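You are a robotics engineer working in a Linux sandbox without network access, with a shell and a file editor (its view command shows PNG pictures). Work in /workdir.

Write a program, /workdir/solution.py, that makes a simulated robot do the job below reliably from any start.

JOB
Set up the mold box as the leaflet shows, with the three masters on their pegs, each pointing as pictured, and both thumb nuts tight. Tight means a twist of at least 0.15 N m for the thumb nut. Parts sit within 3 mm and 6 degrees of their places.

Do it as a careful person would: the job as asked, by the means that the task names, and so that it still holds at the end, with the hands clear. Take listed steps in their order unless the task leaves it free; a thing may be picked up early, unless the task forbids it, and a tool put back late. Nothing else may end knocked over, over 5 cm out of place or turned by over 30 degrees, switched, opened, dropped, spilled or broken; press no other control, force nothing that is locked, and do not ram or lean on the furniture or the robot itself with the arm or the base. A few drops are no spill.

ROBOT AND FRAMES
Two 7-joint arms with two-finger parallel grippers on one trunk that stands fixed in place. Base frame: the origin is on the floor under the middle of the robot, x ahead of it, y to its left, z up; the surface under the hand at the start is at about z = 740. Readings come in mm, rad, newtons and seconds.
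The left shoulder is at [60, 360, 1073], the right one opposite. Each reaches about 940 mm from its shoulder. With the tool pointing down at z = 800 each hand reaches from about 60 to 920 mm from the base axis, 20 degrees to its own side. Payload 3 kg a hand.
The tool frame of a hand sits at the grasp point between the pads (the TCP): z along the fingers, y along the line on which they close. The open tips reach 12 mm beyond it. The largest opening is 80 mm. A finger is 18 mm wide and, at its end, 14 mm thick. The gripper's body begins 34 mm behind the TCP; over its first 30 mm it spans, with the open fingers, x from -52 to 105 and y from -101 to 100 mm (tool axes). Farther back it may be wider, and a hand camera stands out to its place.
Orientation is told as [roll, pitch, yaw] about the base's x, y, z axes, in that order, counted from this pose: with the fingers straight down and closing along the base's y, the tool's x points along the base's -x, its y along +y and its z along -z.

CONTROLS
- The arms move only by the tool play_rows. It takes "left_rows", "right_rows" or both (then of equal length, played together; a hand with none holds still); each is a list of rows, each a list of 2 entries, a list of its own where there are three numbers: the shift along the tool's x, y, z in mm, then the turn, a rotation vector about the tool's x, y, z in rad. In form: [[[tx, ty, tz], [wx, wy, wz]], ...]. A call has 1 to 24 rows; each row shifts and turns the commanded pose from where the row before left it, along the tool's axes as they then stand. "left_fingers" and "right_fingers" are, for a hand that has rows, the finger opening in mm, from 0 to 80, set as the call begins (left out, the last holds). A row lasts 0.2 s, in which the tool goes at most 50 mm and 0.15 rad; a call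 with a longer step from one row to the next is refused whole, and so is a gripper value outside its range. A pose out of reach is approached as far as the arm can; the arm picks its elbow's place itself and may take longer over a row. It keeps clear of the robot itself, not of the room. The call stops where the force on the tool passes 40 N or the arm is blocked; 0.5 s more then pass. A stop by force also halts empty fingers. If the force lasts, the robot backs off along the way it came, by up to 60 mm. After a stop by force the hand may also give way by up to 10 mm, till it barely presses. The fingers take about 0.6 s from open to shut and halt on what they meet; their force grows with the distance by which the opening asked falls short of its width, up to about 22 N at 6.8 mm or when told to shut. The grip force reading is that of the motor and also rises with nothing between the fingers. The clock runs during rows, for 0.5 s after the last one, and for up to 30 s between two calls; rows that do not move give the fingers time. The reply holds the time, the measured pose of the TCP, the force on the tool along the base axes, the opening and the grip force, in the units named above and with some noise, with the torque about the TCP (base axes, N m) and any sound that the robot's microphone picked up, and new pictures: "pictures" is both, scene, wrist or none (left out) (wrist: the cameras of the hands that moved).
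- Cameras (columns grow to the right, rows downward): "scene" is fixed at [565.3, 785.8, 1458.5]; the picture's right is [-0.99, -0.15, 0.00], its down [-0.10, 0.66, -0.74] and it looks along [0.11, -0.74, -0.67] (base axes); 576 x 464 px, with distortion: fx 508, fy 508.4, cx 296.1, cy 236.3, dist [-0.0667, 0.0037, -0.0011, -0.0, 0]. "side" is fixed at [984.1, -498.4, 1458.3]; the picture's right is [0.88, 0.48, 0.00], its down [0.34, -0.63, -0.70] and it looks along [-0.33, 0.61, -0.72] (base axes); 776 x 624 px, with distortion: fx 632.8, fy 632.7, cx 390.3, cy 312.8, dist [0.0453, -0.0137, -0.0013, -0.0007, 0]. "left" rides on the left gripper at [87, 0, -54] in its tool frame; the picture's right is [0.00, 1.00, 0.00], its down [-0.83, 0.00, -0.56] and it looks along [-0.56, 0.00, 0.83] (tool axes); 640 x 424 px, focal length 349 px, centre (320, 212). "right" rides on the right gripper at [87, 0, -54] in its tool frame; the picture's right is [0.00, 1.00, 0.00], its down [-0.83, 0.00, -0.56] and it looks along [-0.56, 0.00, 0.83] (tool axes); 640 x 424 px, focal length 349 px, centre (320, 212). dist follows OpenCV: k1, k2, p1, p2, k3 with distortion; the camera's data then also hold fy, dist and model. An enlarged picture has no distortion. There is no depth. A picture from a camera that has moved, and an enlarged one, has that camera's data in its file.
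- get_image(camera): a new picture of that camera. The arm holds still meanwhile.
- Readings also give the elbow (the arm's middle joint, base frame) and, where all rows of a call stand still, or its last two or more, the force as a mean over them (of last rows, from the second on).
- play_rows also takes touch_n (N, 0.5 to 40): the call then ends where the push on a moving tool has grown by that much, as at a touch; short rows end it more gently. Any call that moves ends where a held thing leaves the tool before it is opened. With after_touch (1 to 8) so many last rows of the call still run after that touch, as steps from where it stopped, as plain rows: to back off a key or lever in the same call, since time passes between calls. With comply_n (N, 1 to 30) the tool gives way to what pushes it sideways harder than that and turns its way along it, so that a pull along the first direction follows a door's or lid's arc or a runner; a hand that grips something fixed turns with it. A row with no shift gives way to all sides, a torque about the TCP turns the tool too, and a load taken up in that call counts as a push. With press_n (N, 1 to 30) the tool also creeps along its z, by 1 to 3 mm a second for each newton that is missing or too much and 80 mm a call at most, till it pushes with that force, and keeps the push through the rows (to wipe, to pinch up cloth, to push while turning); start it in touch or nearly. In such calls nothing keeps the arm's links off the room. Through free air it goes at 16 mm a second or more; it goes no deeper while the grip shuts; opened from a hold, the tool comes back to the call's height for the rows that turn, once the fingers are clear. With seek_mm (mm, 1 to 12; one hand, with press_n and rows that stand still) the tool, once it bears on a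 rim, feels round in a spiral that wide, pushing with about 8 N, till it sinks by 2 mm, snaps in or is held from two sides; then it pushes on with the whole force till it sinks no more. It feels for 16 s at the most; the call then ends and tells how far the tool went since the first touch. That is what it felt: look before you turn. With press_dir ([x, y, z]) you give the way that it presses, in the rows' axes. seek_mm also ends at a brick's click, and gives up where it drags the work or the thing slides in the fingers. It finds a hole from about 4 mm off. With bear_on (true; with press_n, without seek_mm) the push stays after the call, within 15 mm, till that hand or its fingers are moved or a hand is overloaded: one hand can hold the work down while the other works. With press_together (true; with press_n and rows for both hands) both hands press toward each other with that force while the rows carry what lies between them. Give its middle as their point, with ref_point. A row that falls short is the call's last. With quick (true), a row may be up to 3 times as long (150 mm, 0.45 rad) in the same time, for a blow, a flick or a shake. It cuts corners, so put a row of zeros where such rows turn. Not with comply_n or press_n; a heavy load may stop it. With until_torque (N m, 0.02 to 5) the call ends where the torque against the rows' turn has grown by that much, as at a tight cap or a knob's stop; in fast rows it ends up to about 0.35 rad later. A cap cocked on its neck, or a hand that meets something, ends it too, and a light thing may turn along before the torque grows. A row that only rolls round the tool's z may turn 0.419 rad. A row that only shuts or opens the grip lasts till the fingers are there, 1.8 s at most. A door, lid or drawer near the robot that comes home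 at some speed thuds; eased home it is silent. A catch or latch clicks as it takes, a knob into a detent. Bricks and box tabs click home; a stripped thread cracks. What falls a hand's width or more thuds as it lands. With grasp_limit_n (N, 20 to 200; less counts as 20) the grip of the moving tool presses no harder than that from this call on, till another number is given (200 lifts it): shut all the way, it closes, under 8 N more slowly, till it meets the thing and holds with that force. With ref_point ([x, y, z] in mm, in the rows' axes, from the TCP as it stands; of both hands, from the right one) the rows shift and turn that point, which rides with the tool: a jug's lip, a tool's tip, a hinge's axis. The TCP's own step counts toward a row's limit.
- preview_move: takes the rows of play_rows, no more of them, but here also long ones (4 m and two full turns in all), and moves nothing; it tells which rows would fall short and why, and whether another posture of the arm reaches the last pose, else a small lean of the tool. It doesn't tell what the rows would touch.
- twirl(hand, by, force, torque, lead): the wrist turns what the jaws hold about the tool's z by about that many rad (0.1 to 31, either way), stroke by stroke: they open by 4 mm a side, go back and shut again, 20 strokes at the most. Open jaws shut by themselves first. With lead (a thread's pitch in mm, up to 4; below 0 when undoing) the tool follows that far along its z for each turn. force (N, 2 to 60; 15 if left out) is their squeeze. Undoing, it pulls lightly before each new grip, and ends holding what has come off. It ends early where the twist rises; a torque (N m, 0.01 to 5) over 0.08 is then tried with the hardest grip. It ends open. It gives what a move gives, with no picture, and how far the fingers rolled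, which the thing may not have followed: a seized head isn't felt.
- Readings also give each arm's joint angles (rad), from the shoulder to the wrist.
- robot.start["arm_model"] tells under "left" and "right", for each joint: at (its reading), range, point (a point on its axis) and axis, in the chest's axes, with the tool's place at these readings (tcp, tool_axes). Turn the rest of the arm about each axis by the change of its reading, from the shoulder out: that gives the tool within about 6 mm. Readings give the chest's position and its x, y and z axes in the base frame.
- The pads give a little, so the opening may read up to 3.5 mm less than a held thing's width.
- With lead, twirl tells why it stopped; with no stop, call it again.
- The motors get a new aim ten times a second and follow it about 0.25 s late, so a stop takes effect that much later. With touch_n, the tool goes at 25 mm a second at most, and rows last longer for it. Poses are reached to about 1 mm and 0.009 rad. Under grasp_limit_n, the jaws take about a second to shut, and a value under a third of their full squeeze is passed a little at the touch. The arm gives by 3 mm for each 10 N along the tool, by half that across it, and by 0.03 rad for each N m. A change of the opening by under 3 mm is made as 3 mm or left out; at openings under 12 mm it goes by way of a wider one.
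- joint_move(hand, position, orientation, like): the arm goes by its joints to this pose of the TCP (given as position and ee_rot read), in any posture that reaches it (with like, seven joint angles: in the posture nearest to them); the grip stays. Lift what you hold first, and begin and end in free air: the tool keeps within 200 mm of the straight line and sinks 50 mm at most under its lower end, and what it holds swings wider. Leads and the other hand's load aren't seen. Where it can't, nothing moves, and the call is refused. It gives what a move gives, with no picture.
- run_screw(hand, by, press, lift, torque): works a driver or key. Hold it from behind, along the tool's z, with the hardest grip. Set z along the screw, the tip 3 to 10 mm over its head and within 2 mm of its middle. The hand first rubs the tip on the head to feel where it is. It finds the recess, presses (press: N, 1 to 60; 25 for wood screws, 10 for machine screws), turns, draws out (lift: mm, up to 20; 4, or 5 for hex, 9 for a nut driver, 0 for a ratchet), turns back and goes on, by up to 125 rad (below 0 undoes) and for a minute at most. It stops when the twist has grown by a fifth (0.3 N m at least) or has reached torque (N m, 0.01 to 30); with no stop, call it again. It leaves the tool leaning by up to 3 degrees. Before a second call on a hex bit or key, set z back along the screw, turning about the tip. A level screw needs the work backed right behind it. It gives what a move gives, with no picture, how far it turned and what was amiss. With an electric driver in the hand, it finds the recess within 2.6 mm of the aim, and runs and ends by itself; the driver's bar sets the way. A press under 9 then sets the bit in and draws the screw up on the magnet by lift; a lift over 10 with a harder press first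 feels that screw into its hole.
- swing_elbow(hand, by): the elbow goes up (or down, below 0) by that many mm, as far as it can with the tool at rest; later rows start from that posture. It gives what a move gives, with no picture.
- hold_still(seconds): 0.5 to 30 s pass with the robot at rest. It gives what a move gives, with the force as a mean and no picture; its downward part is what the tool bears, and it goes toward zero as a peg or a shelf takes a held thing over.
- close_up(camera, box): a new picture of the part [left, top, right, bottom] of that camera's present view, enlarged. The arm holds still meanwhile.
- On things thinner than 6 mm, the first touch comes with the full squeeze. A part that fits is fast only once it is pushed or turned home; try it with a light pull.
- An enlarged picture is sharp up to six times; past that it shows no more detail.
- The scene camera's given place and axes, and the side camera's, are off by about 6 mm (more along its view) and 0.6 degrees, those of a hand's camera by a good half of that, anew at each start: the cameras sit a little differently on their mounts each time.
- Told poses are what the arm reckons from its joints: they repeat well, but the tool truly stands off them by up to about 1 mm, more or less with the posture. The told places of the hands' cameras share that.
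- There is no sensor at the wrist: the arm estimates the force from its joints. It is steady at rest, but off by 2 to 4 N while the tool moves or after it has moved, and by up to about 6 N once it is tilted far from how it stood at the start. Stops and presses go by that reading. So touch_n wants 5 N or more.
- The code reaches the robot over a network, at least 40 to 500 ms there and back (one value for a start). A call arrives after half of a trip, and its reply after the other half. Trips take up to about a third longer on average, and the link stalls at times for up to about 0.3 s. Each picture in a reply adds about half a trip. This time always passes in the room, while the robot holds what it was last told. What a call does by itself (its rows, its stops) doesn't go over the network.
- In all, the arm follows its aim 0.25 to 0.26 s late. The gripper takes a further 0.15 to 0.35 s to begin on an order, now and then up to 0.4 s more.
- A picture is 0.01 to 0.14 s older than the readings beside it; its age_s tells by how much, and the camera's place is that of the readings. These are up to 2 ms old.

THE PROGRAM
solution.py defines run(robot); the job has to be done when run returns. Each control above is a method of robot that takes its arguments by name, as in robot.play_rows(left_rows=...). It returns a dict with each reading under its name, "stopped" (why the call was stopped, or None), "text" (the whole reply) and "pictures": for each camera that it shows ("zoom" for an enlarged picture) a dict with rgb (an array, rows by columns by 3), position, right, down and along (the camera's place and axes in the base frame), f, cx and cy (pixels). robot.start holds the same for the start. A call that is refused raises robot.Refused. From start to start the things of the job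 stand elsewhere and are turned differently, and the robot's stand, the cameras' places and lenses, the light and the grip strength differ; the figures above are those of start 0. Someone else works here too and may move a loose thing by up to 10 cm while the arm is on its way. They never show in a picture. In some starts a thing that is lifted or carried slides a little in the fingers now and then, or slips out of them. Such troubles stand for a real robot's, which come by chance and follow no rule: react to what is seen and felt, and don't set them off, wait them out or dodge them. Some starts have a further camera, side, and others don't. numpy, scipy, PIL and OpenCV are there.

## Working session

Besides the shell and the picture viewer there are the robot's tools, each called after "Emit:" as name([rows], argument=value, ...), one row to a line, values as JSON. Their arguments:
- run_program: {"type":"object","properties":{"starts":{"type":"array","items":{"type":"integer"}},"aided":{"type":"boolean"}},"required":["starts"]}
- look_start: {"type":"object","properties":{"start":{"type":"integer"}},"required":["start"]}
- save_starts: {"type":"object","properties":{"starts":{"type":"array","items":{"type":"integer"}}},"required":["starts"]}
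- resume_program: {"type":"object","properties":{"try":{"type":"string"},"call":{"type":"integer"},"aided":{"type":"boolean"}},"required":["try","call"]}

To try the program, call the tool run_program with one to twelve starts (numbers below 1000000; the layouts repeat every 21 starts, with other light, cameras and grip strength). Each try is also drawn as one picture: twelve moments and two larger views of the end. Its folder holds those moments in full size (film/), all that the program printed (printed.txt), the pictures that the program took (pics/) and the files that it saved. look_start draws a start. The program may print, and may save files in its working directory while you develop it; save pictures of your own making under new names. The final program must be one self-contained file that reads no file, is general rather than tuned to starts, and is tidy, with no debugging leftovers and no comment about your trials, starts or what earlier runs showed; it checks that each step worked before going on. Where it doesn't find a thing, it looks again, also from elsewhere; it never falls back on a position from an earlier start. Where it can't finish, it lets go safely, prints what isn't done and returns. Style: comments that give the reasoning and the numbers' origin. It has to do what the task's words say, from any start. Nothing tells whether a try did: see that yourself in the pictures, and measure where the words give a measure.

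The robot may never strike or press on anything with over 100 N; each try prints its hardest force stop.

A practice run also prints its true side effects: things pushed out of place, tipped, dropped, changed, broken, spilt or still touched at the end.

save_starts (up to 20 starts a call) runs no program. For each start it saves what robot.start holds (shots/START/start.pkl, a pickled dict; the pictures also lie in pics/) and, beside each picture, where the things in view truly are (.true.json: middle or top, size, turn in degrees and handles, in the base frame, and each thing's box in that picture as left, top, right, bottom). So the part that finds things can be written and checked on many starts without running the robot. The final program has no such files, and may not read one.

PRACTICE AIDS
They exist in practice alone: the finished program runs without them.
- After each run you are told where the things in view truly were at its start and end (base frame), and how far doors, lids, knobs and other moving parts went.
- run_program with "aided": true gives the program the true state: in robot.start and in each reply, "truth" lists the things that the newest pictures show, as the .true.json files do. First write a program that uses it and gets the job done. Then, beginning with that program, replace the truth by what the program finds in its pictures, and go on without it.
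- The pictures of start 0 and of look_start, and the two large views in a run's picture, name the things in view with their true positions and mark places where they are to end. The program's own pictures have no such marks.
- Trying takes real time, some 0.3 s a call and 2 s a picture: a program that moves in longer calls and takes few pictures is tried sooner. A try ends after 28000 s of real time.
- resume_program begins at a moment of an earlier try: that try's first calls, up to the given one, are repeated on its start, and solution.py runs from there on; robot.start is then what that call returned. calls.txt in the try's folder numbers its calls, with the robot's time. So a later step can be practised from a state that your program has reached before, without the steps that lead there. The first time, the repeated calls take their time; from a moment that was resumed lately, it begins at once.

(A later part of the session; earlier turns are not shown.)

View /workdir/runs/037_start215/film.png

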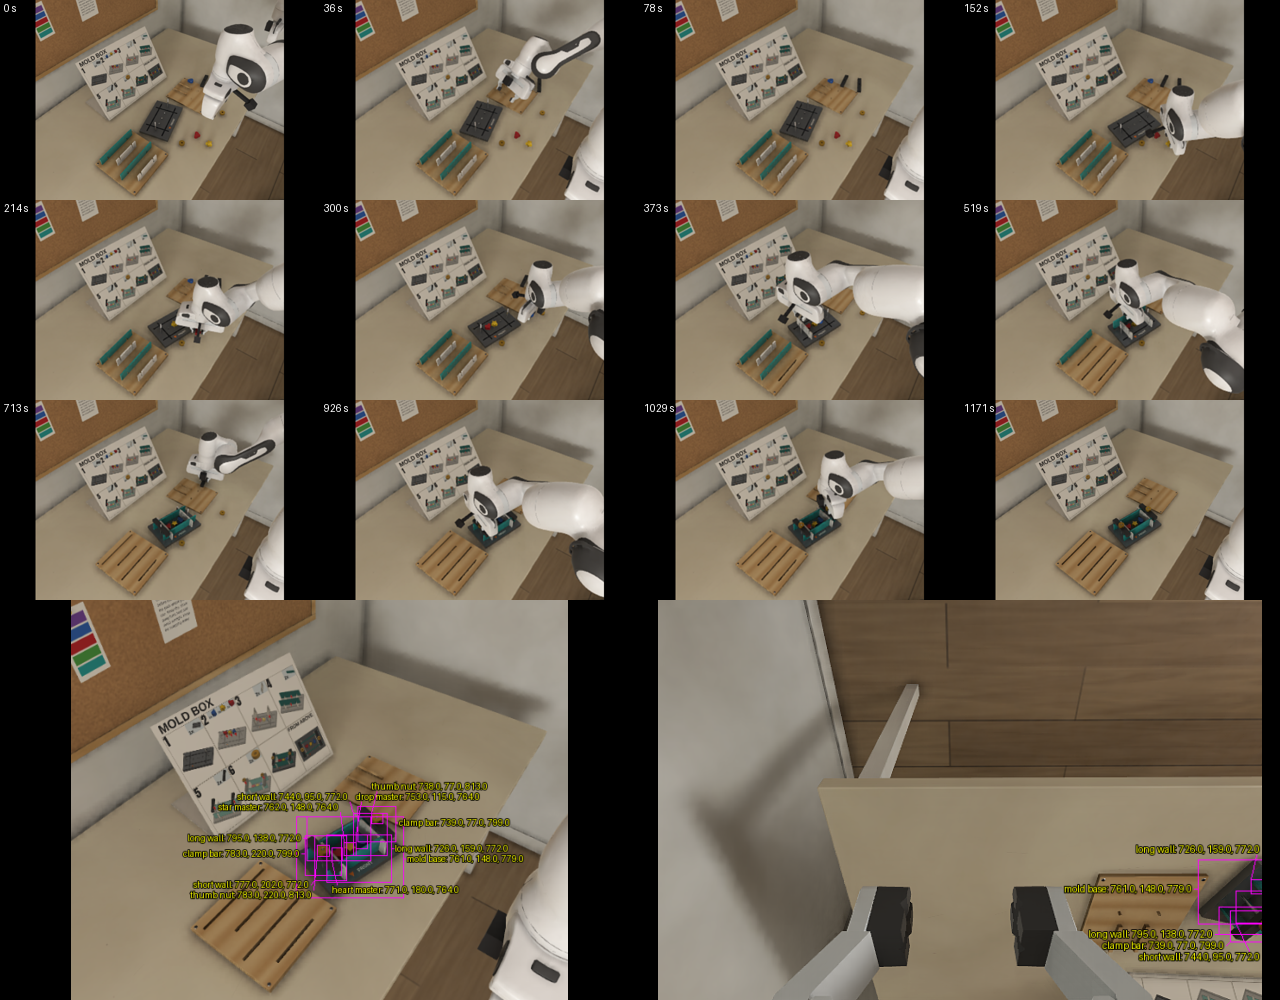

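```bash
cd /workdir && cat > tmp/m037.py <<'EOF'
import numpy as np
# true end poses as the tool told them: base, heart, star, drop, then walls/bars/nuts
D={
212:dict(B=(739,203,102),H=(746,170,764,103),S=(737,202,764,103),D=(729,235,764,102),sw=[(751,148,772,-167),(727,258,772,13)],lw=[(774,211,772,-78),(704,195,772,-78)],b=[(722,276,799,13),(755,130,799,12)],n=[(755,129,813),(723,276,813)]),
213:dict(B=(642,47,5),H=(608,44,764,5),S=(642,48,764,5),D=(676,53,764,5),sw=[(698,52,772,-85),(587,42,772,-85)],lw=[(645,11,772,5),(640,83,772,-175)],b=[(717,53,799,-85),(568,40,799,-85)],n=[(717,54,813),(567,40,813)]),
214:dict(B=(734,138,-7),H=(701,143,764,-7),S=(735,139,764,-7),D=(768,136,764,-7),sw=[(790,130,772,-98),(679,145,772,-98)],lw=[(739,173,772,-8),(730,102,772,-7)],b=[(660,147,799,-98),(809,128,799,83)],n=[(809,128,813),(660,147,813)]),
215:dict(B=(761,148,-107),H=(771,180,764,-107),S=(762,148,764,-107),D=(753,115,764,-108),sw=[(777,202,772,-17),(744,95,772,-17)],lw=[(795,138,772,-107),(726,159,772,-107)],b=[(739,77,799,-17),(783,220,799,-17)],n=[(783,220,813),(738,77,813)]),
216:dict(B=(637,186,173),H=(671,181,764,173),S=(636,185,764,173),D=(602,188,764,173),sw=[(692,180,772,-97),(581,194,772,-97)],lw=[(641,222,772,-7),(632,151,772,-7)],b=[(563,195,799,82),(711,176,799,83)],n=[(711,177,813),(562,196,813)]),
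217:dict(B=(752,105,82),H=(747,72,764,82),S=(751,106,764,82),D=(754,140,764,82),sw=[(760,161,772,-8),(744,50,772,-8)],lw=[(788,101,772,-98),(717,110,772,-98)],b=[(763,179,799,172),(742,31,799,172)],n=[(763,180,813),(742,31,813)]),
218:dict(B=(625,127,-38),H=(599,149,764,-39),S=(626,128,764,-38),D=(654,109,764,-38),sw=[(669,93,772,-128),(581,162,772,52)],lw=[(647,155,772,-38),(603,99,772,-38)],b=[(684,81,799,-127),(566,173,799,-128)],n=[(684,81,813),(566,173,813)]),
219:dict(B=(729,211,102),H=(736,177,764,102),S=(728,211,764,102),D=(720,244,764,102),sw=[(740,156,772,-168),(718,266,772,12)],lw=[(765,218,772,-78),(694,203,772,-78)],b=[(744,138,799,12),(715,285,799,12)],n=[(744,137,813),(714,284,813)]),
220:dict(B=(560,49,-62),H=(544,79,764,-63),S=(561,50,764,-62),D=(578,21,764,-61),sw=[(534,99,772,28),(586,0,772,-152)],lw=[(591,66,772,-62),(528,33,772,-62)],b=[(524,115,799,-153),(594,-18,799,28)],n=[(594,-17,813),(525,116,813)]),
221:dict(B=(600,190,59),H=(582,161,764,59),S=(599,191,764,59),D=(615,221,764,59),sw=[(629,238,772,-31),(572,142,772,-31)],lw=[(631,172,772,-121),(569,208,772,-121)],b=[(638,254,799,150),(561,125,799,150)],n=[(562,125,813),(638,254,813)]),
222:dict(B=(740,210,-85),H=(738,244,764,-85),S=(741,211,764,-85),D=(746,177,764,-85),sw=[(745,155,772,-175),(735,266,772,5)],lw=[(776,214,772,-85),(704,208,772,-85)],b=[(733,284,799,-175),(746,136,799,5)],n=[(733,285,813),(747,136,813)]),
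223:dict(B=(695,36,176),H=(729,33,764,176),S=(694,35,764,176),D=(660,36,764,176),sw=[(751,32,772,-94),(639,41,772,-94)],lw=[(697,72,772,176),(692,1,772,-4)],b=[(769,31,799,-95),(620,42,799,85)],n=[(620,42,813),(770,31,813)]),
}
w=lambda a,p:(a+p/2)%p-p/2
for s,d in D.items():
    x,y,a=d['B']; c,si=np.cos(np.radians(a)),np.sin(np.radians(a))
    loc=lambda p:np.array([c*(p[0]-x)+si*(p[1]-y),-si*(p[0]-x)+c*(p[1]-y)])
    # "middle" is the middle of the part's box: off the socket by (heart) ~0.5, (star) 1.4, (drop) 2.2 mm
    e=[np.linalg.norm(loc(d[k])-t) for k,t in (('H',(-34,0.5)),('S',(0,1.4)),('D',(34,2.2)))]
    ang=[abs(w(d[k][3]-a,360)) for k in 'HSD']
    for k,t,off in (('sw',(56,0),90),('lw',(0,36),0),('b',(75,0),90),('n',(75,0),None)):
        L=[loc(p) for p in d[k]]
        assert np.dot(L[0],L[1])<0
        e+=[np.linalg.norm(np.abs(l)-t) for l in L]
        if off is not None: ang+=[abs(w(p[3]-a-off,180)) for p in d[k]]
    print(s,'worst place %.1f mm, worst angle %.0f deg'%(max(e),max(ang)),'heights',{d[k][2] for k in 'HSD'},{p[2] for p in d['sw']+d['lw']},{p[2] for p in d['b']},{p[2] for p in d['n']})
EOF
python tmp/m037.py; cmp solution.py runs/037_start223/solution.py && echo same; sed -n 700,1330p solution.py
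```

```text
212 worst place 1.5 mm, worst angle 1 deg heights {764} {772} {799} {813}
213 worst place 1.1 mm, worst angle 0 deg heights {764} {772} {799} {813}
214 worst place 1.2 mm, worst angle 1 deg heights {764} {772} {799} {813}
215 worst place 1.3 mm, worst angle 1 deg heights {764} {772} {799} {813}
216 worst place 1.2 mm, worst angle 1 deg heights {764} {772} {799} {813}
217 worst place 1.2 mm, worst angle 0 deg heights {764} {772} {799} {813}
218 worst place 1.5 mm, worst angle 1 deg heights {764} {772} {799} {813}
219 worst place 1.7 mm, worst angle 0 deg heights {764} {772} {799} {813}
220 worst place 1.4 mm, worst angle 1 deg heights {764} {772} {799} {813}
221 worst place 1.0 mm, worst angle 1 deg heights {764} {772} {799} {813}
222 worst place 1.1 mm, worst angle 0 deg heights {764} {772} {799} {813}
223 worst place 1.1 mm, worst angle 1 deg heights {764} {772} {799} {813}
same
    return np.median(rgb.reshape(-1, 3)[like], 0) if like.mean() > 0.03 else guess


def commonest_colour(views):
    """Most of the work area is bare table, so the median of its colour ratios is the table's."""
    spots = at_height(np.mgrid[540:860:8, -550:650:8].reshape(2, -1).T, TABLE_Z)
    colours = []
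    for view in views:
        pixels = view.project(spots)[0]
        colours.append(sample(view.rgb, pixels[view.shows(pixels)][None])[0] + 1)
    colours = np.concatenate(colours)
    ratios = np.median(colours / colours[:, 1:2], 0)
    return table_colour(colours, ratios * np.percentile(colours[:, 1], 60))


def likeness(view, colour):
    """A picture from 0 to 1 of how well each pixel fits the colour."""
    if "hsv" not in view.cache:
        smooth = cv2.GaussianBlur(view.rgb, (0, 0), 0.7)
        balanced = smooth / table_colour(smooth[::4, ::4], view.table).astype(np.float32)
        view.cache["hsv"] = cv2.cvtColor(balanced, cv2.COLOR_RGB2HSV)
        view.cache["hsv"][..., 0] = (view.cache["hsv"][..., 0] + 60) % 360 - 60
    if colour not in view.cache:
        # A bar's sheen (0.4) and its shadow (0.45) come close, so black fades slowly.
        widths = (8, 0.1, 0.3 if colour == "black" else 0.08)
        ramps = [np.minimum(values - low, high - values) / width + 0.5 for values, (low, high), width
                 in zip(cv2.split(view.cache["hsv"]), COLOURS[colour], widths)]
        view.cache[colour] = np.clip(np.min(ramps, 0), 0, 1)
    return view.cache[colour]


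# ---------------------------------------------------------------------------
# Fitting a shape's pose to the edges in pictures
# ---------------------------------------------------------------------------


def sample(image, pixels):
    pixels = pixels.astype(np.float32)
    return cv2.remap(image, pixels[..., 0], pixels[..., 1], cv2.INTER_LINEAR,
                     borderMode=cv2.BORDER_REPLICATE)


def find_edges(shape, place, view, others, reach):
    """Searches across each visible edge, `reach` mm to either side.

    Returns the points, their across directions and kinds, the offsets (mm) and
    strengths (0 to 1) of the three best candidates, and the size of a pixel there.
    """
    points, ways, across, kind = shape.seen_edges(place, view, others)
    if len(points) < 3:
        return None
    grain = view.project(points)[1] / view.f
    step = np.maximum(0.6 * grain, reach / 14)
    count = int(np.clip(np.max(reach / step), 4, 14)) + 3
    offsets = step[:, None] * np.arange(-count, count + 1)
    line = points[:, None] + offsets[..., None] * across[:, None]
    # Three lines side by side average the grain away.
    lines = [view.project(line + k * (step[:, None] * ways)[:, None])[0] for k in (-1.5, 0, 1.5)]
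    colours = np.mean([sample(view.rgb, pixels) for pixels in lines], 0)
    contrast = np.linalg.norm(colours[:, 2:] - colours[:, :-2], axis=2)
    strength = contrast ** 2 / (contrast ** 2 + (5 + 0.06 * colours[:, 1:-1].mean(2)) ** 2)
    peak = (contrast[:, 2:-2] >= contrast[:, 1:-3]) & (contrast[:, 2:-2] > contrast[:, 3:-1])
    strength = strength[:, 2:-2] * peak * view.shows(lines[1][:, 3:-3], 1)
    if shape.colour:
        # The silhouette has the part's colour inside only, a crease on both sides.
        # Sheen washes the colour out, so an edge without it still counts a little.
        own = sample(likeness(view, shape.colour), lines[1])
        inner, outer = own[:, :-6], own[:, 6:]
        gate = np.select([kind[:, None] > 0, kind[:, None] == 0],
                         [np.clip(1.5 * (inner - outer), 0, 1),
                          np.minimum(inner, outer)], np.maximum(inner, outer))
        strength *= 0.25 + 0.75 * gate
    # Beside a strong edge, the ripples of the lens's sharpening count for little.
    strength *= np.sqrt(contrast[:, 2:-2] / (1e-3 + cv2.dilate(contrast, np.ones((1, 9)))[:, 2:-2]))
    best = np.argsort(-strength, 1)[:, :3]
    before, top, after = (np.take_along_axis(contrast, best + k, 1) for k in (1, 2, 3))
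    between = np.clip(0.5 * (after - before) / np.maximum(2 * top - before - after, 1e-3), -.5, .5)
    found = np.take_along_axis(offsets, best + 3, 1) + between * step[:, None]
    return points, across, kind, found, np.take_along_axis(strength, best, 1), grain


def nudged(place, change):
    """The pose after a small shift and turn (six numbers) in its own frame."""
    return place @ pose(change[:3], turn(change[3:6]))


def difference(place, reference):
    change = inverse(reference) @ place
    return np.r_[change[:3, 3], turn_of(change[:3, :3])]


def stiffness(mm, degrees):
    """A prior's weights, from the spreads expected along and about a pose's axes."""
    return np.diag(np.r_[np.ones(3) * mm, np.ones(3) * degrees * DEG] ** -2.0)


def carried_over(prior, place):
    """A prior in one frame's axes, for a thing that has this pose in that frame."""
    axes = place[:3, :3]
    change = np.block([[axes, np.cross(place[:3, 3], axes.T).T], [np.zeros((3, 3)), axes]])
    return change.T @ prior @ change


class Fit:
    """A pose with the share of the expected edges that were found: its support.

    For a coloured part that counts the silhouette, and `detail` the lines within.
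    """

    def __init__(self, place, support=0.0, detail=0.0, count=0, weights=None):
        self.place, self.support, self.detail = place, support, detail
        self.count, self.weights = count, weights

    @property
    def score(self):
        return self.support + 0.4 * self.detail


def fit(shape, place, views, prior, reaches=(4, 1.5, 0.8), others=(), anchor=None):
    """Refines the pose, held to `anchor` (else to where it starts) by the prior."""
    anchor = place if anchor is None else anchor
    result = Fit(place)
    for reach in reaches:
        found = [find_edges(shape, place, v, list(others) + fingers_in(v), reach) for v in views]
        found = [f for f in found if f is not None]
        if not found:
            return Fit(place)
        points, across, kind, offsets, strength, grain = map(np.concatenate, zip(*found))
        across = across @ place[:3, :3]
        # A seventh unknown lets the silhouette be some 0.2 mm too wide or narrow all round,
        # as blur and sheen make it; else that would be taken for distance.
        slopes = np.c_[across, np.cross(apply(inverse(place), points), across), kind > 0]
        held = block_diag(prior, 0.2 ** -2)
        # An edge is good to half a pixel and the model to 0.1 mm; neighbours err
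        # alike, so that many points count as no more than about 60.
        noise = np.hypot(0.5 * grain, 0.1)
        trust = np.where(kind == 0, 0.5, 1) * min(1, 60 / len(points))
        off_anchor, change = np.r_[difference(place, anchor), 0], np.zeros(7)
        for width in np.geomspace(0.7 * reach, 0.2 * reach, 8):
            spread = np.maximum(width, 1.5 * noise)[:, None]
            miss = offsets - (slopes @ change)[:, None]
            share = strength * np.exp(-0.5 * (miss / spread) ** 2)
            share /= share.sum(1, keepdims=True) + 0.15
            weight = trust / np.maximum(noise, 0.25 * width) ** 2
            weights = slopes.T @ (slopes * (weight * share.sum(1))[:, None])
            pull = slopes.T @ (weight * np.sum(share * offsets, 1))
            change = np.linalg.solve(weights + held, pull - held @ off_anchor)
        place = nudged(place, change)
        miss = np.abs(offsets - (slopes[:, :6] @ change[:6])[:, None])
        hit = np.max(np.minimum(2 * strength, 1) * (miss < 0.25 + 2 * noise[:, None]), 1)
        counted = kind > 0 if shape.colour and np.any(kind > 0) else kind < 2
        result = Fit(place, hit[counted].mean(), hit[~counted].sum() / (np.sum(~counted) + 5),
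                     int(counted.sum()), weights[:6, :6])
    return result


# ---------------------------------------------------------------------------
# Finding things without knowing where they are
# ---------------------------------------------------------------------------

# The work area as a grid seen from above: rows run along x, columns along y.
AREA_LOW, AREA_HIGH, CELL = np.array([380.0, -640.0]), np.array([1120.0, 720.0]), 2.0
GRID = np.stack(np.meshgrid(*[np.arange(a, b, CELL) for a, b in zip(AREA_LOW, AREA_HIGH)],
                            indexing="ij"), -1)


def fill(image, pixels, value):
    hull = cv2.convexHull(np.round(np.clip(pixels, -2e4, 2e4) * 16).astype(np.int32))
    cv2.fillConvexPoly(image, hull, value, cv2.LINE_8, 4)


def covered(view, things, margin=2):
    """The pixels that the fingers and these (shape, pose) pairs take up."""
    mask = np.zeros(view.rgb.shape[:2], np.uint8)
    for shape, place in list(things) + fingers_in(view):
        for prism in shape.prisms:
            pixels, depth = view.project(apply(place, prism.corners))
            if np.any(depth > 1):
                fill(mask, pixels, 1)
    return cv2.dilate(mask, np.ones((2 * margin + 1,) * 2, np.uint8)) > 0


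def from_above(views, colours, z, skip=()):
    """Per colour, its mean likeness over the views at each cell, at that height."""
    points = np.dstack([GRID, np.full(GRID.shape[:2], z)])
    sums, count = np.zeros((len(colours),) + GRID.shape[:2], np.float32), 0
    for view in views:
        pixels, depth = view.project(points)
        seen = view.shows(pixels) & (depth > 20)
        seen &= sample(covered(view, skip).astype(np.float32), pixels) < 0.5
        count = count + seen
        for total, colour in zip(sums, colours):
            total += seen * sample(likeness(view, colour), pixels)
    return sums / np.maximum(count, 1).astype(np.float32)


def best_patches(chart, inside, around, yaws, count=1):
    """Poses (on the table) at which the outline `inside` has most of the chart and the
    rest of the outline `around` least. The best comes first; they lie well apart."""
    chart = cv2.resize(chart, None, fx=0.5, fy=0.5, interpolation=cv2.INTER_AREA)
    half = int(np.linalg.norm(around, axis=1).max() / (2 * CELL)) + 1
    scores = []
    for yaw in yaws:
        stencil = np.zeros((2 * half + 1,) * 2, np.float32)
        for outline, value in ((around, -1), (inside, 1)):
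            fill(stencil, (outline @ about_z(yaw)[:2, :2].T)[:, ::-1] / (2 * CELL) + half, value)
        stencil /= np.where(stencil > 0, np.sum(stencil > 0), np.sum(stencil < 0))
        scores.append(cv2.filter2D(chart, -1, stencil, borderType=cv2.BORDER_CONSTANT))
    scores, places = np.array(scores), []
    for _ in range(count):
        k, i, j = np.unravel_index(np.argmax(scores), scores.shape)
        places.append(pose((*(GRID[2 * i, 2 * j] + CELL / 2), TABLE_Z), about_z(yaws[k])))
        scores[:, max(i - half // 2, 0):i + half // 2, max(j - half // 2, 0):j + half // 2] = -1
    return places


def outline_planes(view, colour, level, near, radius, skip):
    """Planes through the camera that touch the patch of this colour about `near`.

    Rows are a normal (outward) and its distance from the origin. Where the
    patch meets something that may hide the rest of it, it gives none.
    """
    hidden = covered(view, skip)
    hidden[:2], hidden[-2:], hidden[:, :2], hidden[:, -2:] = True, True, True, True
    centre, depth = view.project(near)
    span = radius * view.f / max(depth, 1)
    rows, columns = np.ogrid[:hidden.shape[0], :hidden.shape[1]]
    away = np.hypot(columns - centre[0], rows - centre[1]) / span
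    mask = ((likeness(view, colour) > level) & ~hidden & (away < 1.8)).astype(np.uint8)
    # Opening takes away threads of shadow, about 2 mm wide, that join it to other patches.
    size = max(2, round(2 * view.f / max(depth, 100)))
    labels = cv2.connectedComponents(cv2.morphologyEx(mask, cv2.MORPH_OPEN, np.ones((size, size))))[1]
    votes = np.bincount(labels.ravel(), np.exp(-2 * away ** 2).ravel())
    if len(votes) < 2 or depth < 20:
        return np.zeros((0, 4))
    patch = cv2.dilate((labels == 1 + np.argmax(votes[1:])).astype(np.uint8), np.ones((3, 3))) & mask
    pixels = np.argwhere(patch)[:, ::-1]
    doubtful = cv2.dilate((hidden | (away >= 1.8)).astype(np.uint8), np.ones((5, 5)))
    planes = []
    for way in arc(1, count=24):
        touch = pixels[np.argmax(pixels @ way)]
        if not doubtful[touch[1], touch[0]]:
            line = touch + 0.5 * way + np.outer((1, -1), (-way[1], way[0]))
            normal = unit(np.cross(*view.rays(line)))
            planes.append(np.r_[normal, normal @ view.camera[:3, 3]])
    return np.reshape(planes, (-1, 4))


def all_attitudes():
    """Rotations about 18 degrees apart: 125 ways up, spread as on a sunflower, by 20 turns."""
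    k = np.arange(124)
    up, around = 1 - k / 61.5, k * 2.39996
    ups = np.c_[np.sqrt(1 - up ** 2) * np.cos(around), np.sqrt(1 - up ** 2) * np.sin(around), up]
    return np.array([swing((0, 0, 1), u) @ about_z(a) for u in ups for a in np.arange(20) * 18 * DEG])


ATTITUDES = all_attitudes()


def poses_within(kind, planes, count=5):
    """The poses, unlike each other, in which the part best touches all the planes."""
    normals, distances = planes[:, :3], planes[:, 3]
    corners = (kind.corners - kind.middle).astype(np.float32)
    turned = (normals @ ATTITUDES).astype(np.float32)
    gaps = distances - (turned @ corners.T).max(2)
    shifts = gaps @ np.linalg.pinv(normals).T
    misfit = np.abs(gaps - shifts @ normals.T).mean(1)
    # Parts mostly lie the right way up, so those attitudes are always tried.
    tried = np.r_[np.argsort(misfit)[:40], np.argsort(misfit[:20])[:6]]
    results = []
    for axes, shift in zip(ATTITUDES[tried], shifts[tried]):
        for width in (8, 4, 2, 2, 1, 1, 1):
            levers = corners[np.argmax(normals @ axes @ corners.T, 1)] @ axes.T
            miss = distances - np.sum(normals * (levers + shift), 1)
            slopes = np.c_[normals, np.cross(levers, normals)]
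            weighted = slopes.T / (1 + (miss / width) ** 2)
            change = np.linalg.solve(weighted @ slopes + np.diag([.01] * 3 + [10] * 3), weighted @ miss)
            axes, shift = turn(change[3:]) @ axes, shift + change[:3]
        place = pose(shift - axes @ kind.middle, axes)
< truncated lines 293-363 >
...lt, views, relief, others)))
        found.sort(key=lambda item: -item[1].score)
        return result.place

    if guess is not None:
        attempt(kinds[0], guess, (4, 2, 1))
    for level in (0.55, 0.8, 0.25):
        if found[0][1].support > 0.9:
            break
        planes = [outline_planes(view, colour, level, near, radius, skip) for view in views]
        for kind in kinds if sum(len(p) >= 8 for p in planes) >= 2 else ():
            for start in poses_within(kind, np.concatenate(planes)):
                attempt(kind, start)
    kind, best = found[0]
    if best.support > 0 and kind in MASTERS:
        best.place = right_way_round(kind, best.place, views, others)
    elif best.support > 0:
        for height in (0, -5, 5) if kind is NUT else (0,):
            attempt(kind, raised(overturned(kind, best.place), height))
    if found[0][0] is NUT:
        return max((item for item in found if item[0] is NUT), key=lambda item: nut_merit(item[1], views))
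    return found[0]


# ---------------------------------------------------------------------------
# What is known of the table
# ---------------------------------------------------------------------------

FLAT = stiffness((8, 8, 0.01), (0.01, 0.01, 4))  # a thing that stands on a known level
# Starting points for the fit of a base that is only roughly known.
ROUND_ABOUT = [pose((x, y, 0), about_z(a * DEG)) for x in (0, -8, 8) for y in (0, -8, 8) for a in (0, -7, 7)]


def find_base(views, box=BASE, within=True):
    """The base's pose from scratch; the orange triangle tells its front from its back."""
    chart = within * from_above(views, ["dark"] if box is BASE else ["dark", "teal"], BASE_TOP).sum(0)
    results = [fit(box, raised(place, BASE_TOP - TABLE_Z) @ way, views, FLAT, (10, 6, 4))
               for place in best_patches(chart, rectangle(-102, 102, -68, 68),
                                         rectangle(-118, 118, -84, 84), np.arange(0, 180, 4) * DEG, 3)
               for way in ([np.eye(4)] if box is BASE else ROUND_ABOUT)]
    place = max(results, key=lambda result: result.support * result.count / (result.count + 100)).place
    spots = at_height(TRIANGLE.mean(0) + np.mgrid[-8:9, -8:9].reshape(2, -1).T, 0)

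    def orange(p):
        return sum(sample(likeness(v, "orange"), v.project(apply(p, spots))[0][None]).sum()
                   for v in views if v.shows(v.project(apply(p, spots))[0]).all())
    return max((place, place @ HALF_TURN), key=orange)


def find_pads(views):
    """Where one hand's pictures show its own pads, as a fitted pose in its tool frame."""
    view = copy.copy(views[0])
    view.rgb = np.median([v.rgb for v in views], 0)
    view.camera, view.opening = inverse(view.tool) @ view.camera, None
    lines, inward = pad_lines(views[0].opening)
    shifts = np.mgrid[-12:13, -12:13, -12:13].reshape(3, -1).T
    light = np.log(view.rgb.mean(2) + 5)
    outer, inner = (sample(light, view.project(shifts[:, None] + lines.edges[:, :3] + k * inward)[0])
                    for k in (-0.8, 0.8))
    start = pose(shifts[np.argmax(np.sum(outer - inner, 1))])
    return fit(lines, start, [view], stiffness(3, 0.02), (1.2, 0.8, 0.5))


def calibrate(arms, views, base):
    """Finds how the hand cameras truly sit, and with that the base's pose.

    The pads, always in view, fix where a camera is. The base, flat and the same
    from every side, fixes how it is turned. The views are corrected in place.
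    """
    names = [arm.name for arm in arms]

    def sighting(name, camera, result, true, mm, degrees):
        scatter = np.linalg.inv(result.weights + 1e-6 * np.eye(6)) + np.linalg.inv(stiffness(mm, degrees))
        return (6 * names.index(name), camera, inverse(camera) @ result.place, true,
                np.linalg.cholesky(np.linalg.inv(scatter)).T)

    def residuals(x, sightings):
        # The brief gives the mounts as off by some 4 mm and 0.35 degrees.
        out = [x[:12] / np.tile([4, 4, 4, 0.35 * DEG, 0.35 * DEG, 0.35 * DEG], 2)]
        for k, camera, seen, true, root in sightings:
            true = nudged(base, (x[12], x[13], 0, 0, 0, x[14])) if true is None else true
            out.append(root @ difference(true, nudged(camera, x[k:k + 6]) @ seen))
        return np.concatenate(out)

    for reaches in ((10, 6, 3, 1.5, 0.8), (2, 1, 0.6)):
        sightings = []
        for arm in arms:
            own = [view for view in views if view.hand == arm.name]
            pads = find_pads(own)
            if pads.support > 0.6:
                sightings.append(sighting(arm.name, arm.mount, pads, np.eye(4), 0.1, 5))
            for view in own:
                result = fit(BASE, base, [view], stiffness(10, 1), reaches)
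                if result.support > 0.7 and result.count > 150:
                    # Beside the edges' noise, the told tool pose errs by some 0.7 mm.
                    sightings.append(sighting(arm.name, view.camera, result, None, 0.7, 0.15))
        x = least_squares(residuals, np.zeros(15), args=(sightings,), loss="soft_l1",
                          x_scale=[1, 1, 1, .005, .005, .005] * 2 + [1, 1, .005]).x
        base = nudged(base, (x[12], x[13], 0, 0, 0, x[14]))
        for k, arm in enumerate(arms):
            arm.mount = nudged(arm.mount, x[6 * k:6 * k + 6])
        for view in views:
            view.camera = view.tool @ arms[names.index(view.hand)].mount
    return base


def find_flat(shape, starts, views):
    """The best fit of a thing that stands on the table, from these rough poses."""
    return max((fit(shape, start, views, FLAT, (6, 3, 1.5)) for start in starts),
               key=lambda result: result.support)


def drawing_map(view, leaflet):
    """The homography from the base's x and y to the picture, by the corners of the base as it is drawn."""
    corners = rectangle(-102, 102, -68, 68).astype(np.float32)
    expected = view.project(apply(leaflet @ DRAWING, at_height(DRAWING_SCALE * corners, 0)))[0]
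    # The print is about a third as bright as the paper.
    light = cv2.blur(view.rgb.max(2), (3, 3))
    dark = cv2.morphologyEx((light < 0.62 * np.percentile(light, 85)).astype(np.uint8), cv2.MORPH_OPEN, np.ones((3, 3)))
    for outline in cv2.findContours(dark, cv2.RETR_LIST, cv2.CHAIN_APPROX_SIMPLE)[0]:
        found = cv2.approxPolyDP(cv2.convexHull(outline), 12, True)[:, 0].astype(np.float32)
        distances = np.linalg.norm(expected[:, None] - found, axis=2)
        if len(found) == 4 and distances.min(1).max() < 0.2 * np.linalg.norm(expected[0] - expected[2]):
            return cv2.getPerspectiveTransform(corners, found[np.argmin(distances, 1)])
    raise Trouble("the leaflet's drawing is not in view")


def read_drawing(view, leaflet):
    """Each master's seat on the base as the leaflet's drawing from above has it."""
    mapping, front = drawing_map(view, leaflet), np.eye(4)
    slips = np.mgrid[-3:4, -3:4].reshape(2, -1, 1).transpose(1, 2, 0) / 2  # up to 1.5 mm each way

    def mean(image, points, seat):
        drawn = apply(front @ seat, at_height((points + slips).reshape(-1, 2), 0))[:, :2]
        return sample(image, cv2.perspectiveTransform(drawn.reshape(len(slips), -1, 2), mapping)).mean(1)

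    def clear_best(options, score):
        scores = [np.max(score(option)) for option in options]
        if sorted(scores)[-2] > 0.75 * max(scores) - 0.01:
            raise Trouble("the leaflet's drawing is not clear")
        return options[np.argmax(scores)]

    # The triangle tells which way round the base is drawn.
    core = (TRIANGLE + 2 * TRIANGLE.mean(0)) / 3
    front = clear_best([np.eye(4), HALF_TURN], lambda way: mean(likeness(view, "orange"), core, way))
    seats, light = {}, view.rgb.max(2) / view.table.max()
    for kind in MASTERS:
        # Colour tells the peg. It blurs more than brightness, which tells the way it points.
        peg = clear_best([pose((k * PEG_PITCH, 0, 0)) for k in (-1, 0, 1)],
                         lambda seat: mean(likeness(view, kind.colour), arc(4), seat))
        rim, ways = along_outline(kind.prisms[0].outline, 1.0)
        outward = ways[:, ::-1] * (1, -1)
        seats[kind] = clear_best([peg @ pose(axes=about_z(q * math.pi / 2)) for q in range(4)],
                                 lambda seat: mean(light, rim - 1.6 * outward, seat)
                                 - mean(light, rim + 0.3 * outward, seat))
    return seats


def nearest_views(views, point, count=3):
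    """The views that show the point largest, clear of the picture's edge and the fingers."""
    def distance(view):
        pixels, depth = view.project(point)
        clear = view.shows(pixels, 15) and not covered(view, [], 15)[tuple(pixels.astype(int)[::-1])]
        return depth / view.f + (0 if clear else 100)
    return sorted(views, key=distance)[:count]


class Part:
    def __init__(self, kind, place, score=math.inf):
        self.kind, self.place, self.score = kind, place, score

    @property
    def middle(self):
        return apply(self.place, self.kind.middle)


def upright_wall(part):
    return part.kind in WALLS and tilt(part.place) < 20 * DEG


class Scene:
    """The fixtures, the base, the parts that lie about and those that sit in the box."""

    def __init__(self, views, base):
        self.base, self.base_lost, self.seated, self.last_seen = base, False, [], {}
        table, wood, white = from_above(views, ["table", "wood", "white"], TABLE_Z + 6)
        rows = cv2.blur(table.mean(1)[:, None], (1, 3))[:, 0]
        self.table_edge = GRID[np.argmax(rows[4:110] - rows[:106]) + 2, 0, 0]
        wood[GRID[..., 0] < self.table_edge] = 0
        near_square = np.arange(-8, 9, 2) * DEG
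        woods = best_patches(wood, rectangle(-105, 105, -98, 98), rectangle(-125, 125, -118, 118),
                             near_square, 2)
        woods = [[place @ pose((0, v, 0)) for v in (-8, 0, 8)] for place in woods]
        # The rack is the one under the long walls.
        teal = from_above(views, ["teal"], TABLE_Z + 40)[0]
        woods.sort(key=lambda starts: teal[np.abs(GRID - starts[1][:2, 3]).max(2) < 105].sum())
        self.board, self.rack = (find_flat(shape, starts, views).place
                                 for shape, starts in zip((BOARD, RACK), woods))
        white[GRID[..., 0] < self.table_edge + 100] = 0
        feet = best_patches(white, rectangle(-210, 210, 0, 20), rectangle(-240, 240, -20, 20),
                            np.arange(-120, -59, 1.5) * DEG, 2)
        self.leaflet = find_flat(LEAFLET, [foot @ pose((u, v, 0)) for foot in feet
                                           for u in (-5, 5) for v in (-8, 0, 8)], views).place
        self.loose = self.racked()

    def racked(self):
        """The walls as they would stand in the rack's slots."""
        return [Part(WALLS[k % 2], self.rack @ pose((x, 0, 5), about_z(math.pi / 2))) for k, x in enumerate(RACK_SLOTS)]

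    def things(self, without=None):
        """All that is known to stand on the table, as (shape, pose) pairs."""
        return ([(BASE, self.base), (RACK, self.rack), (BOARD, self.board), (LEAFLET, self.leaflet)]
                + [(kind, self.base @ seat) for kind, seat in self.seated]
                + [(part.kind, part.place) for part in self.loose if part is not without])

    def box(self):
        """The base with what is seated on it, as one shape. The walls' edges count too, but only
        once all four are in: till they interlock, each can lean by 5 degrees."""
        if not self.seated:
            return BASE
        box = copy.copy(BASE)
        carried = [(kind, Prism(p.outline, p.z0, p.z1, seat @ p.frame))
                   for kind, seat in self.seated for p in kind.prisms]
        box.prisms = BASE.prisms + [prism for _, prism in carried]
        walls = [prism.edges(6) for kind, prism in carried if kind in WALLS]
        box.edges = np.concatenate([BASE.edges] + (walls if len(walls) == 4 else []))
        return box

    def has_seated(self, kind, seat):
        return any(other is kind and apart(place, seat)[0] < 5 for other, place in self.seated)

    def lying(self, kind):
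        """The loose parts of this kind to choose from; one that lies on the base has to go first."""
        parts = [part for part in self.loose if part.kind is kind]
        return [part for part in parts
                if np.all(np.abs(apply(inverse(self.base), part.middle)[:2]) < (110, 76))] or parts

    def missing(self, kind, least=0):
        """How many of this kind are neither seated nor seen lying about with this score."""
        return ((1 if kind in MASTERS else 2) - sum(other is kind for other, _ in self.seated)
                - sum(part.kind is kind and part.score > least for part in self.loose))

    def forget(self, part):
        self.loose.remove(part)
        self.last_seen[part.kind] = part.middle

    def shown(self, kind, place, views, others):
        """The share of the part's visible outline that has its colour just inside, or None."""
        values = []
        for view in views:
            points, _, across, sort = kind.seen_edges(place, view, others + fingers_in(view))
            pixels = view.project((points - 2 * across)[sort > 0])[0]
            if len(pixels) > 15:
                values.append(sample(likeness(view, kind.colour), pixels[None])[0])
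        return np.concatenate(values).mean() if values else None

    def plausible(self, kind, place, views, part=None):
        """Whether the kind's colour shows at this pose. The base's dark edge can pass for
        a bar, but that would lie in the base."""
        x, y, z = apply(inverse(self.base) @ place, kind.points).T
        if kind is BAR and np.mean((np.abs(x) < 99) & (np.abs(y) < 65) & (z < -3)) > 0.1:
            return False
        return (self.shown(kind, place, views, self.things(part)) or 0) > 0.4

    def update(self, views, families):
        """Forgets parts of these families that are gone from their places, and finds new ones."""
        for kinds in families:
            for part in [part for part in self.loose if part.kind in kinds]:
                share = self.shown(part.kind, part.place, views, self.things(part))
                if share is not None and share < 0.3:
                    self.forget(part)
            for near, guess in self.leads(kinds, views):
                close = nearest_views(views, near)
                kind, result = identify(kinds, near, close, self.things(), guess)
                if result.support > 0.55 and self.plausible(kind, result.place, close):
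                    self.loose.append(Part(kind, result.place, result.score))
                    if self.missing(kind) < 0:
                        self.loose.remove(min((part for part in self.loose if part.kind is kind),
                                              key=lambda part: part.score))

    def leads(self, kinds, views):
        """Yields points at which there may be a new part, each with a guess at its pose or None."""
```

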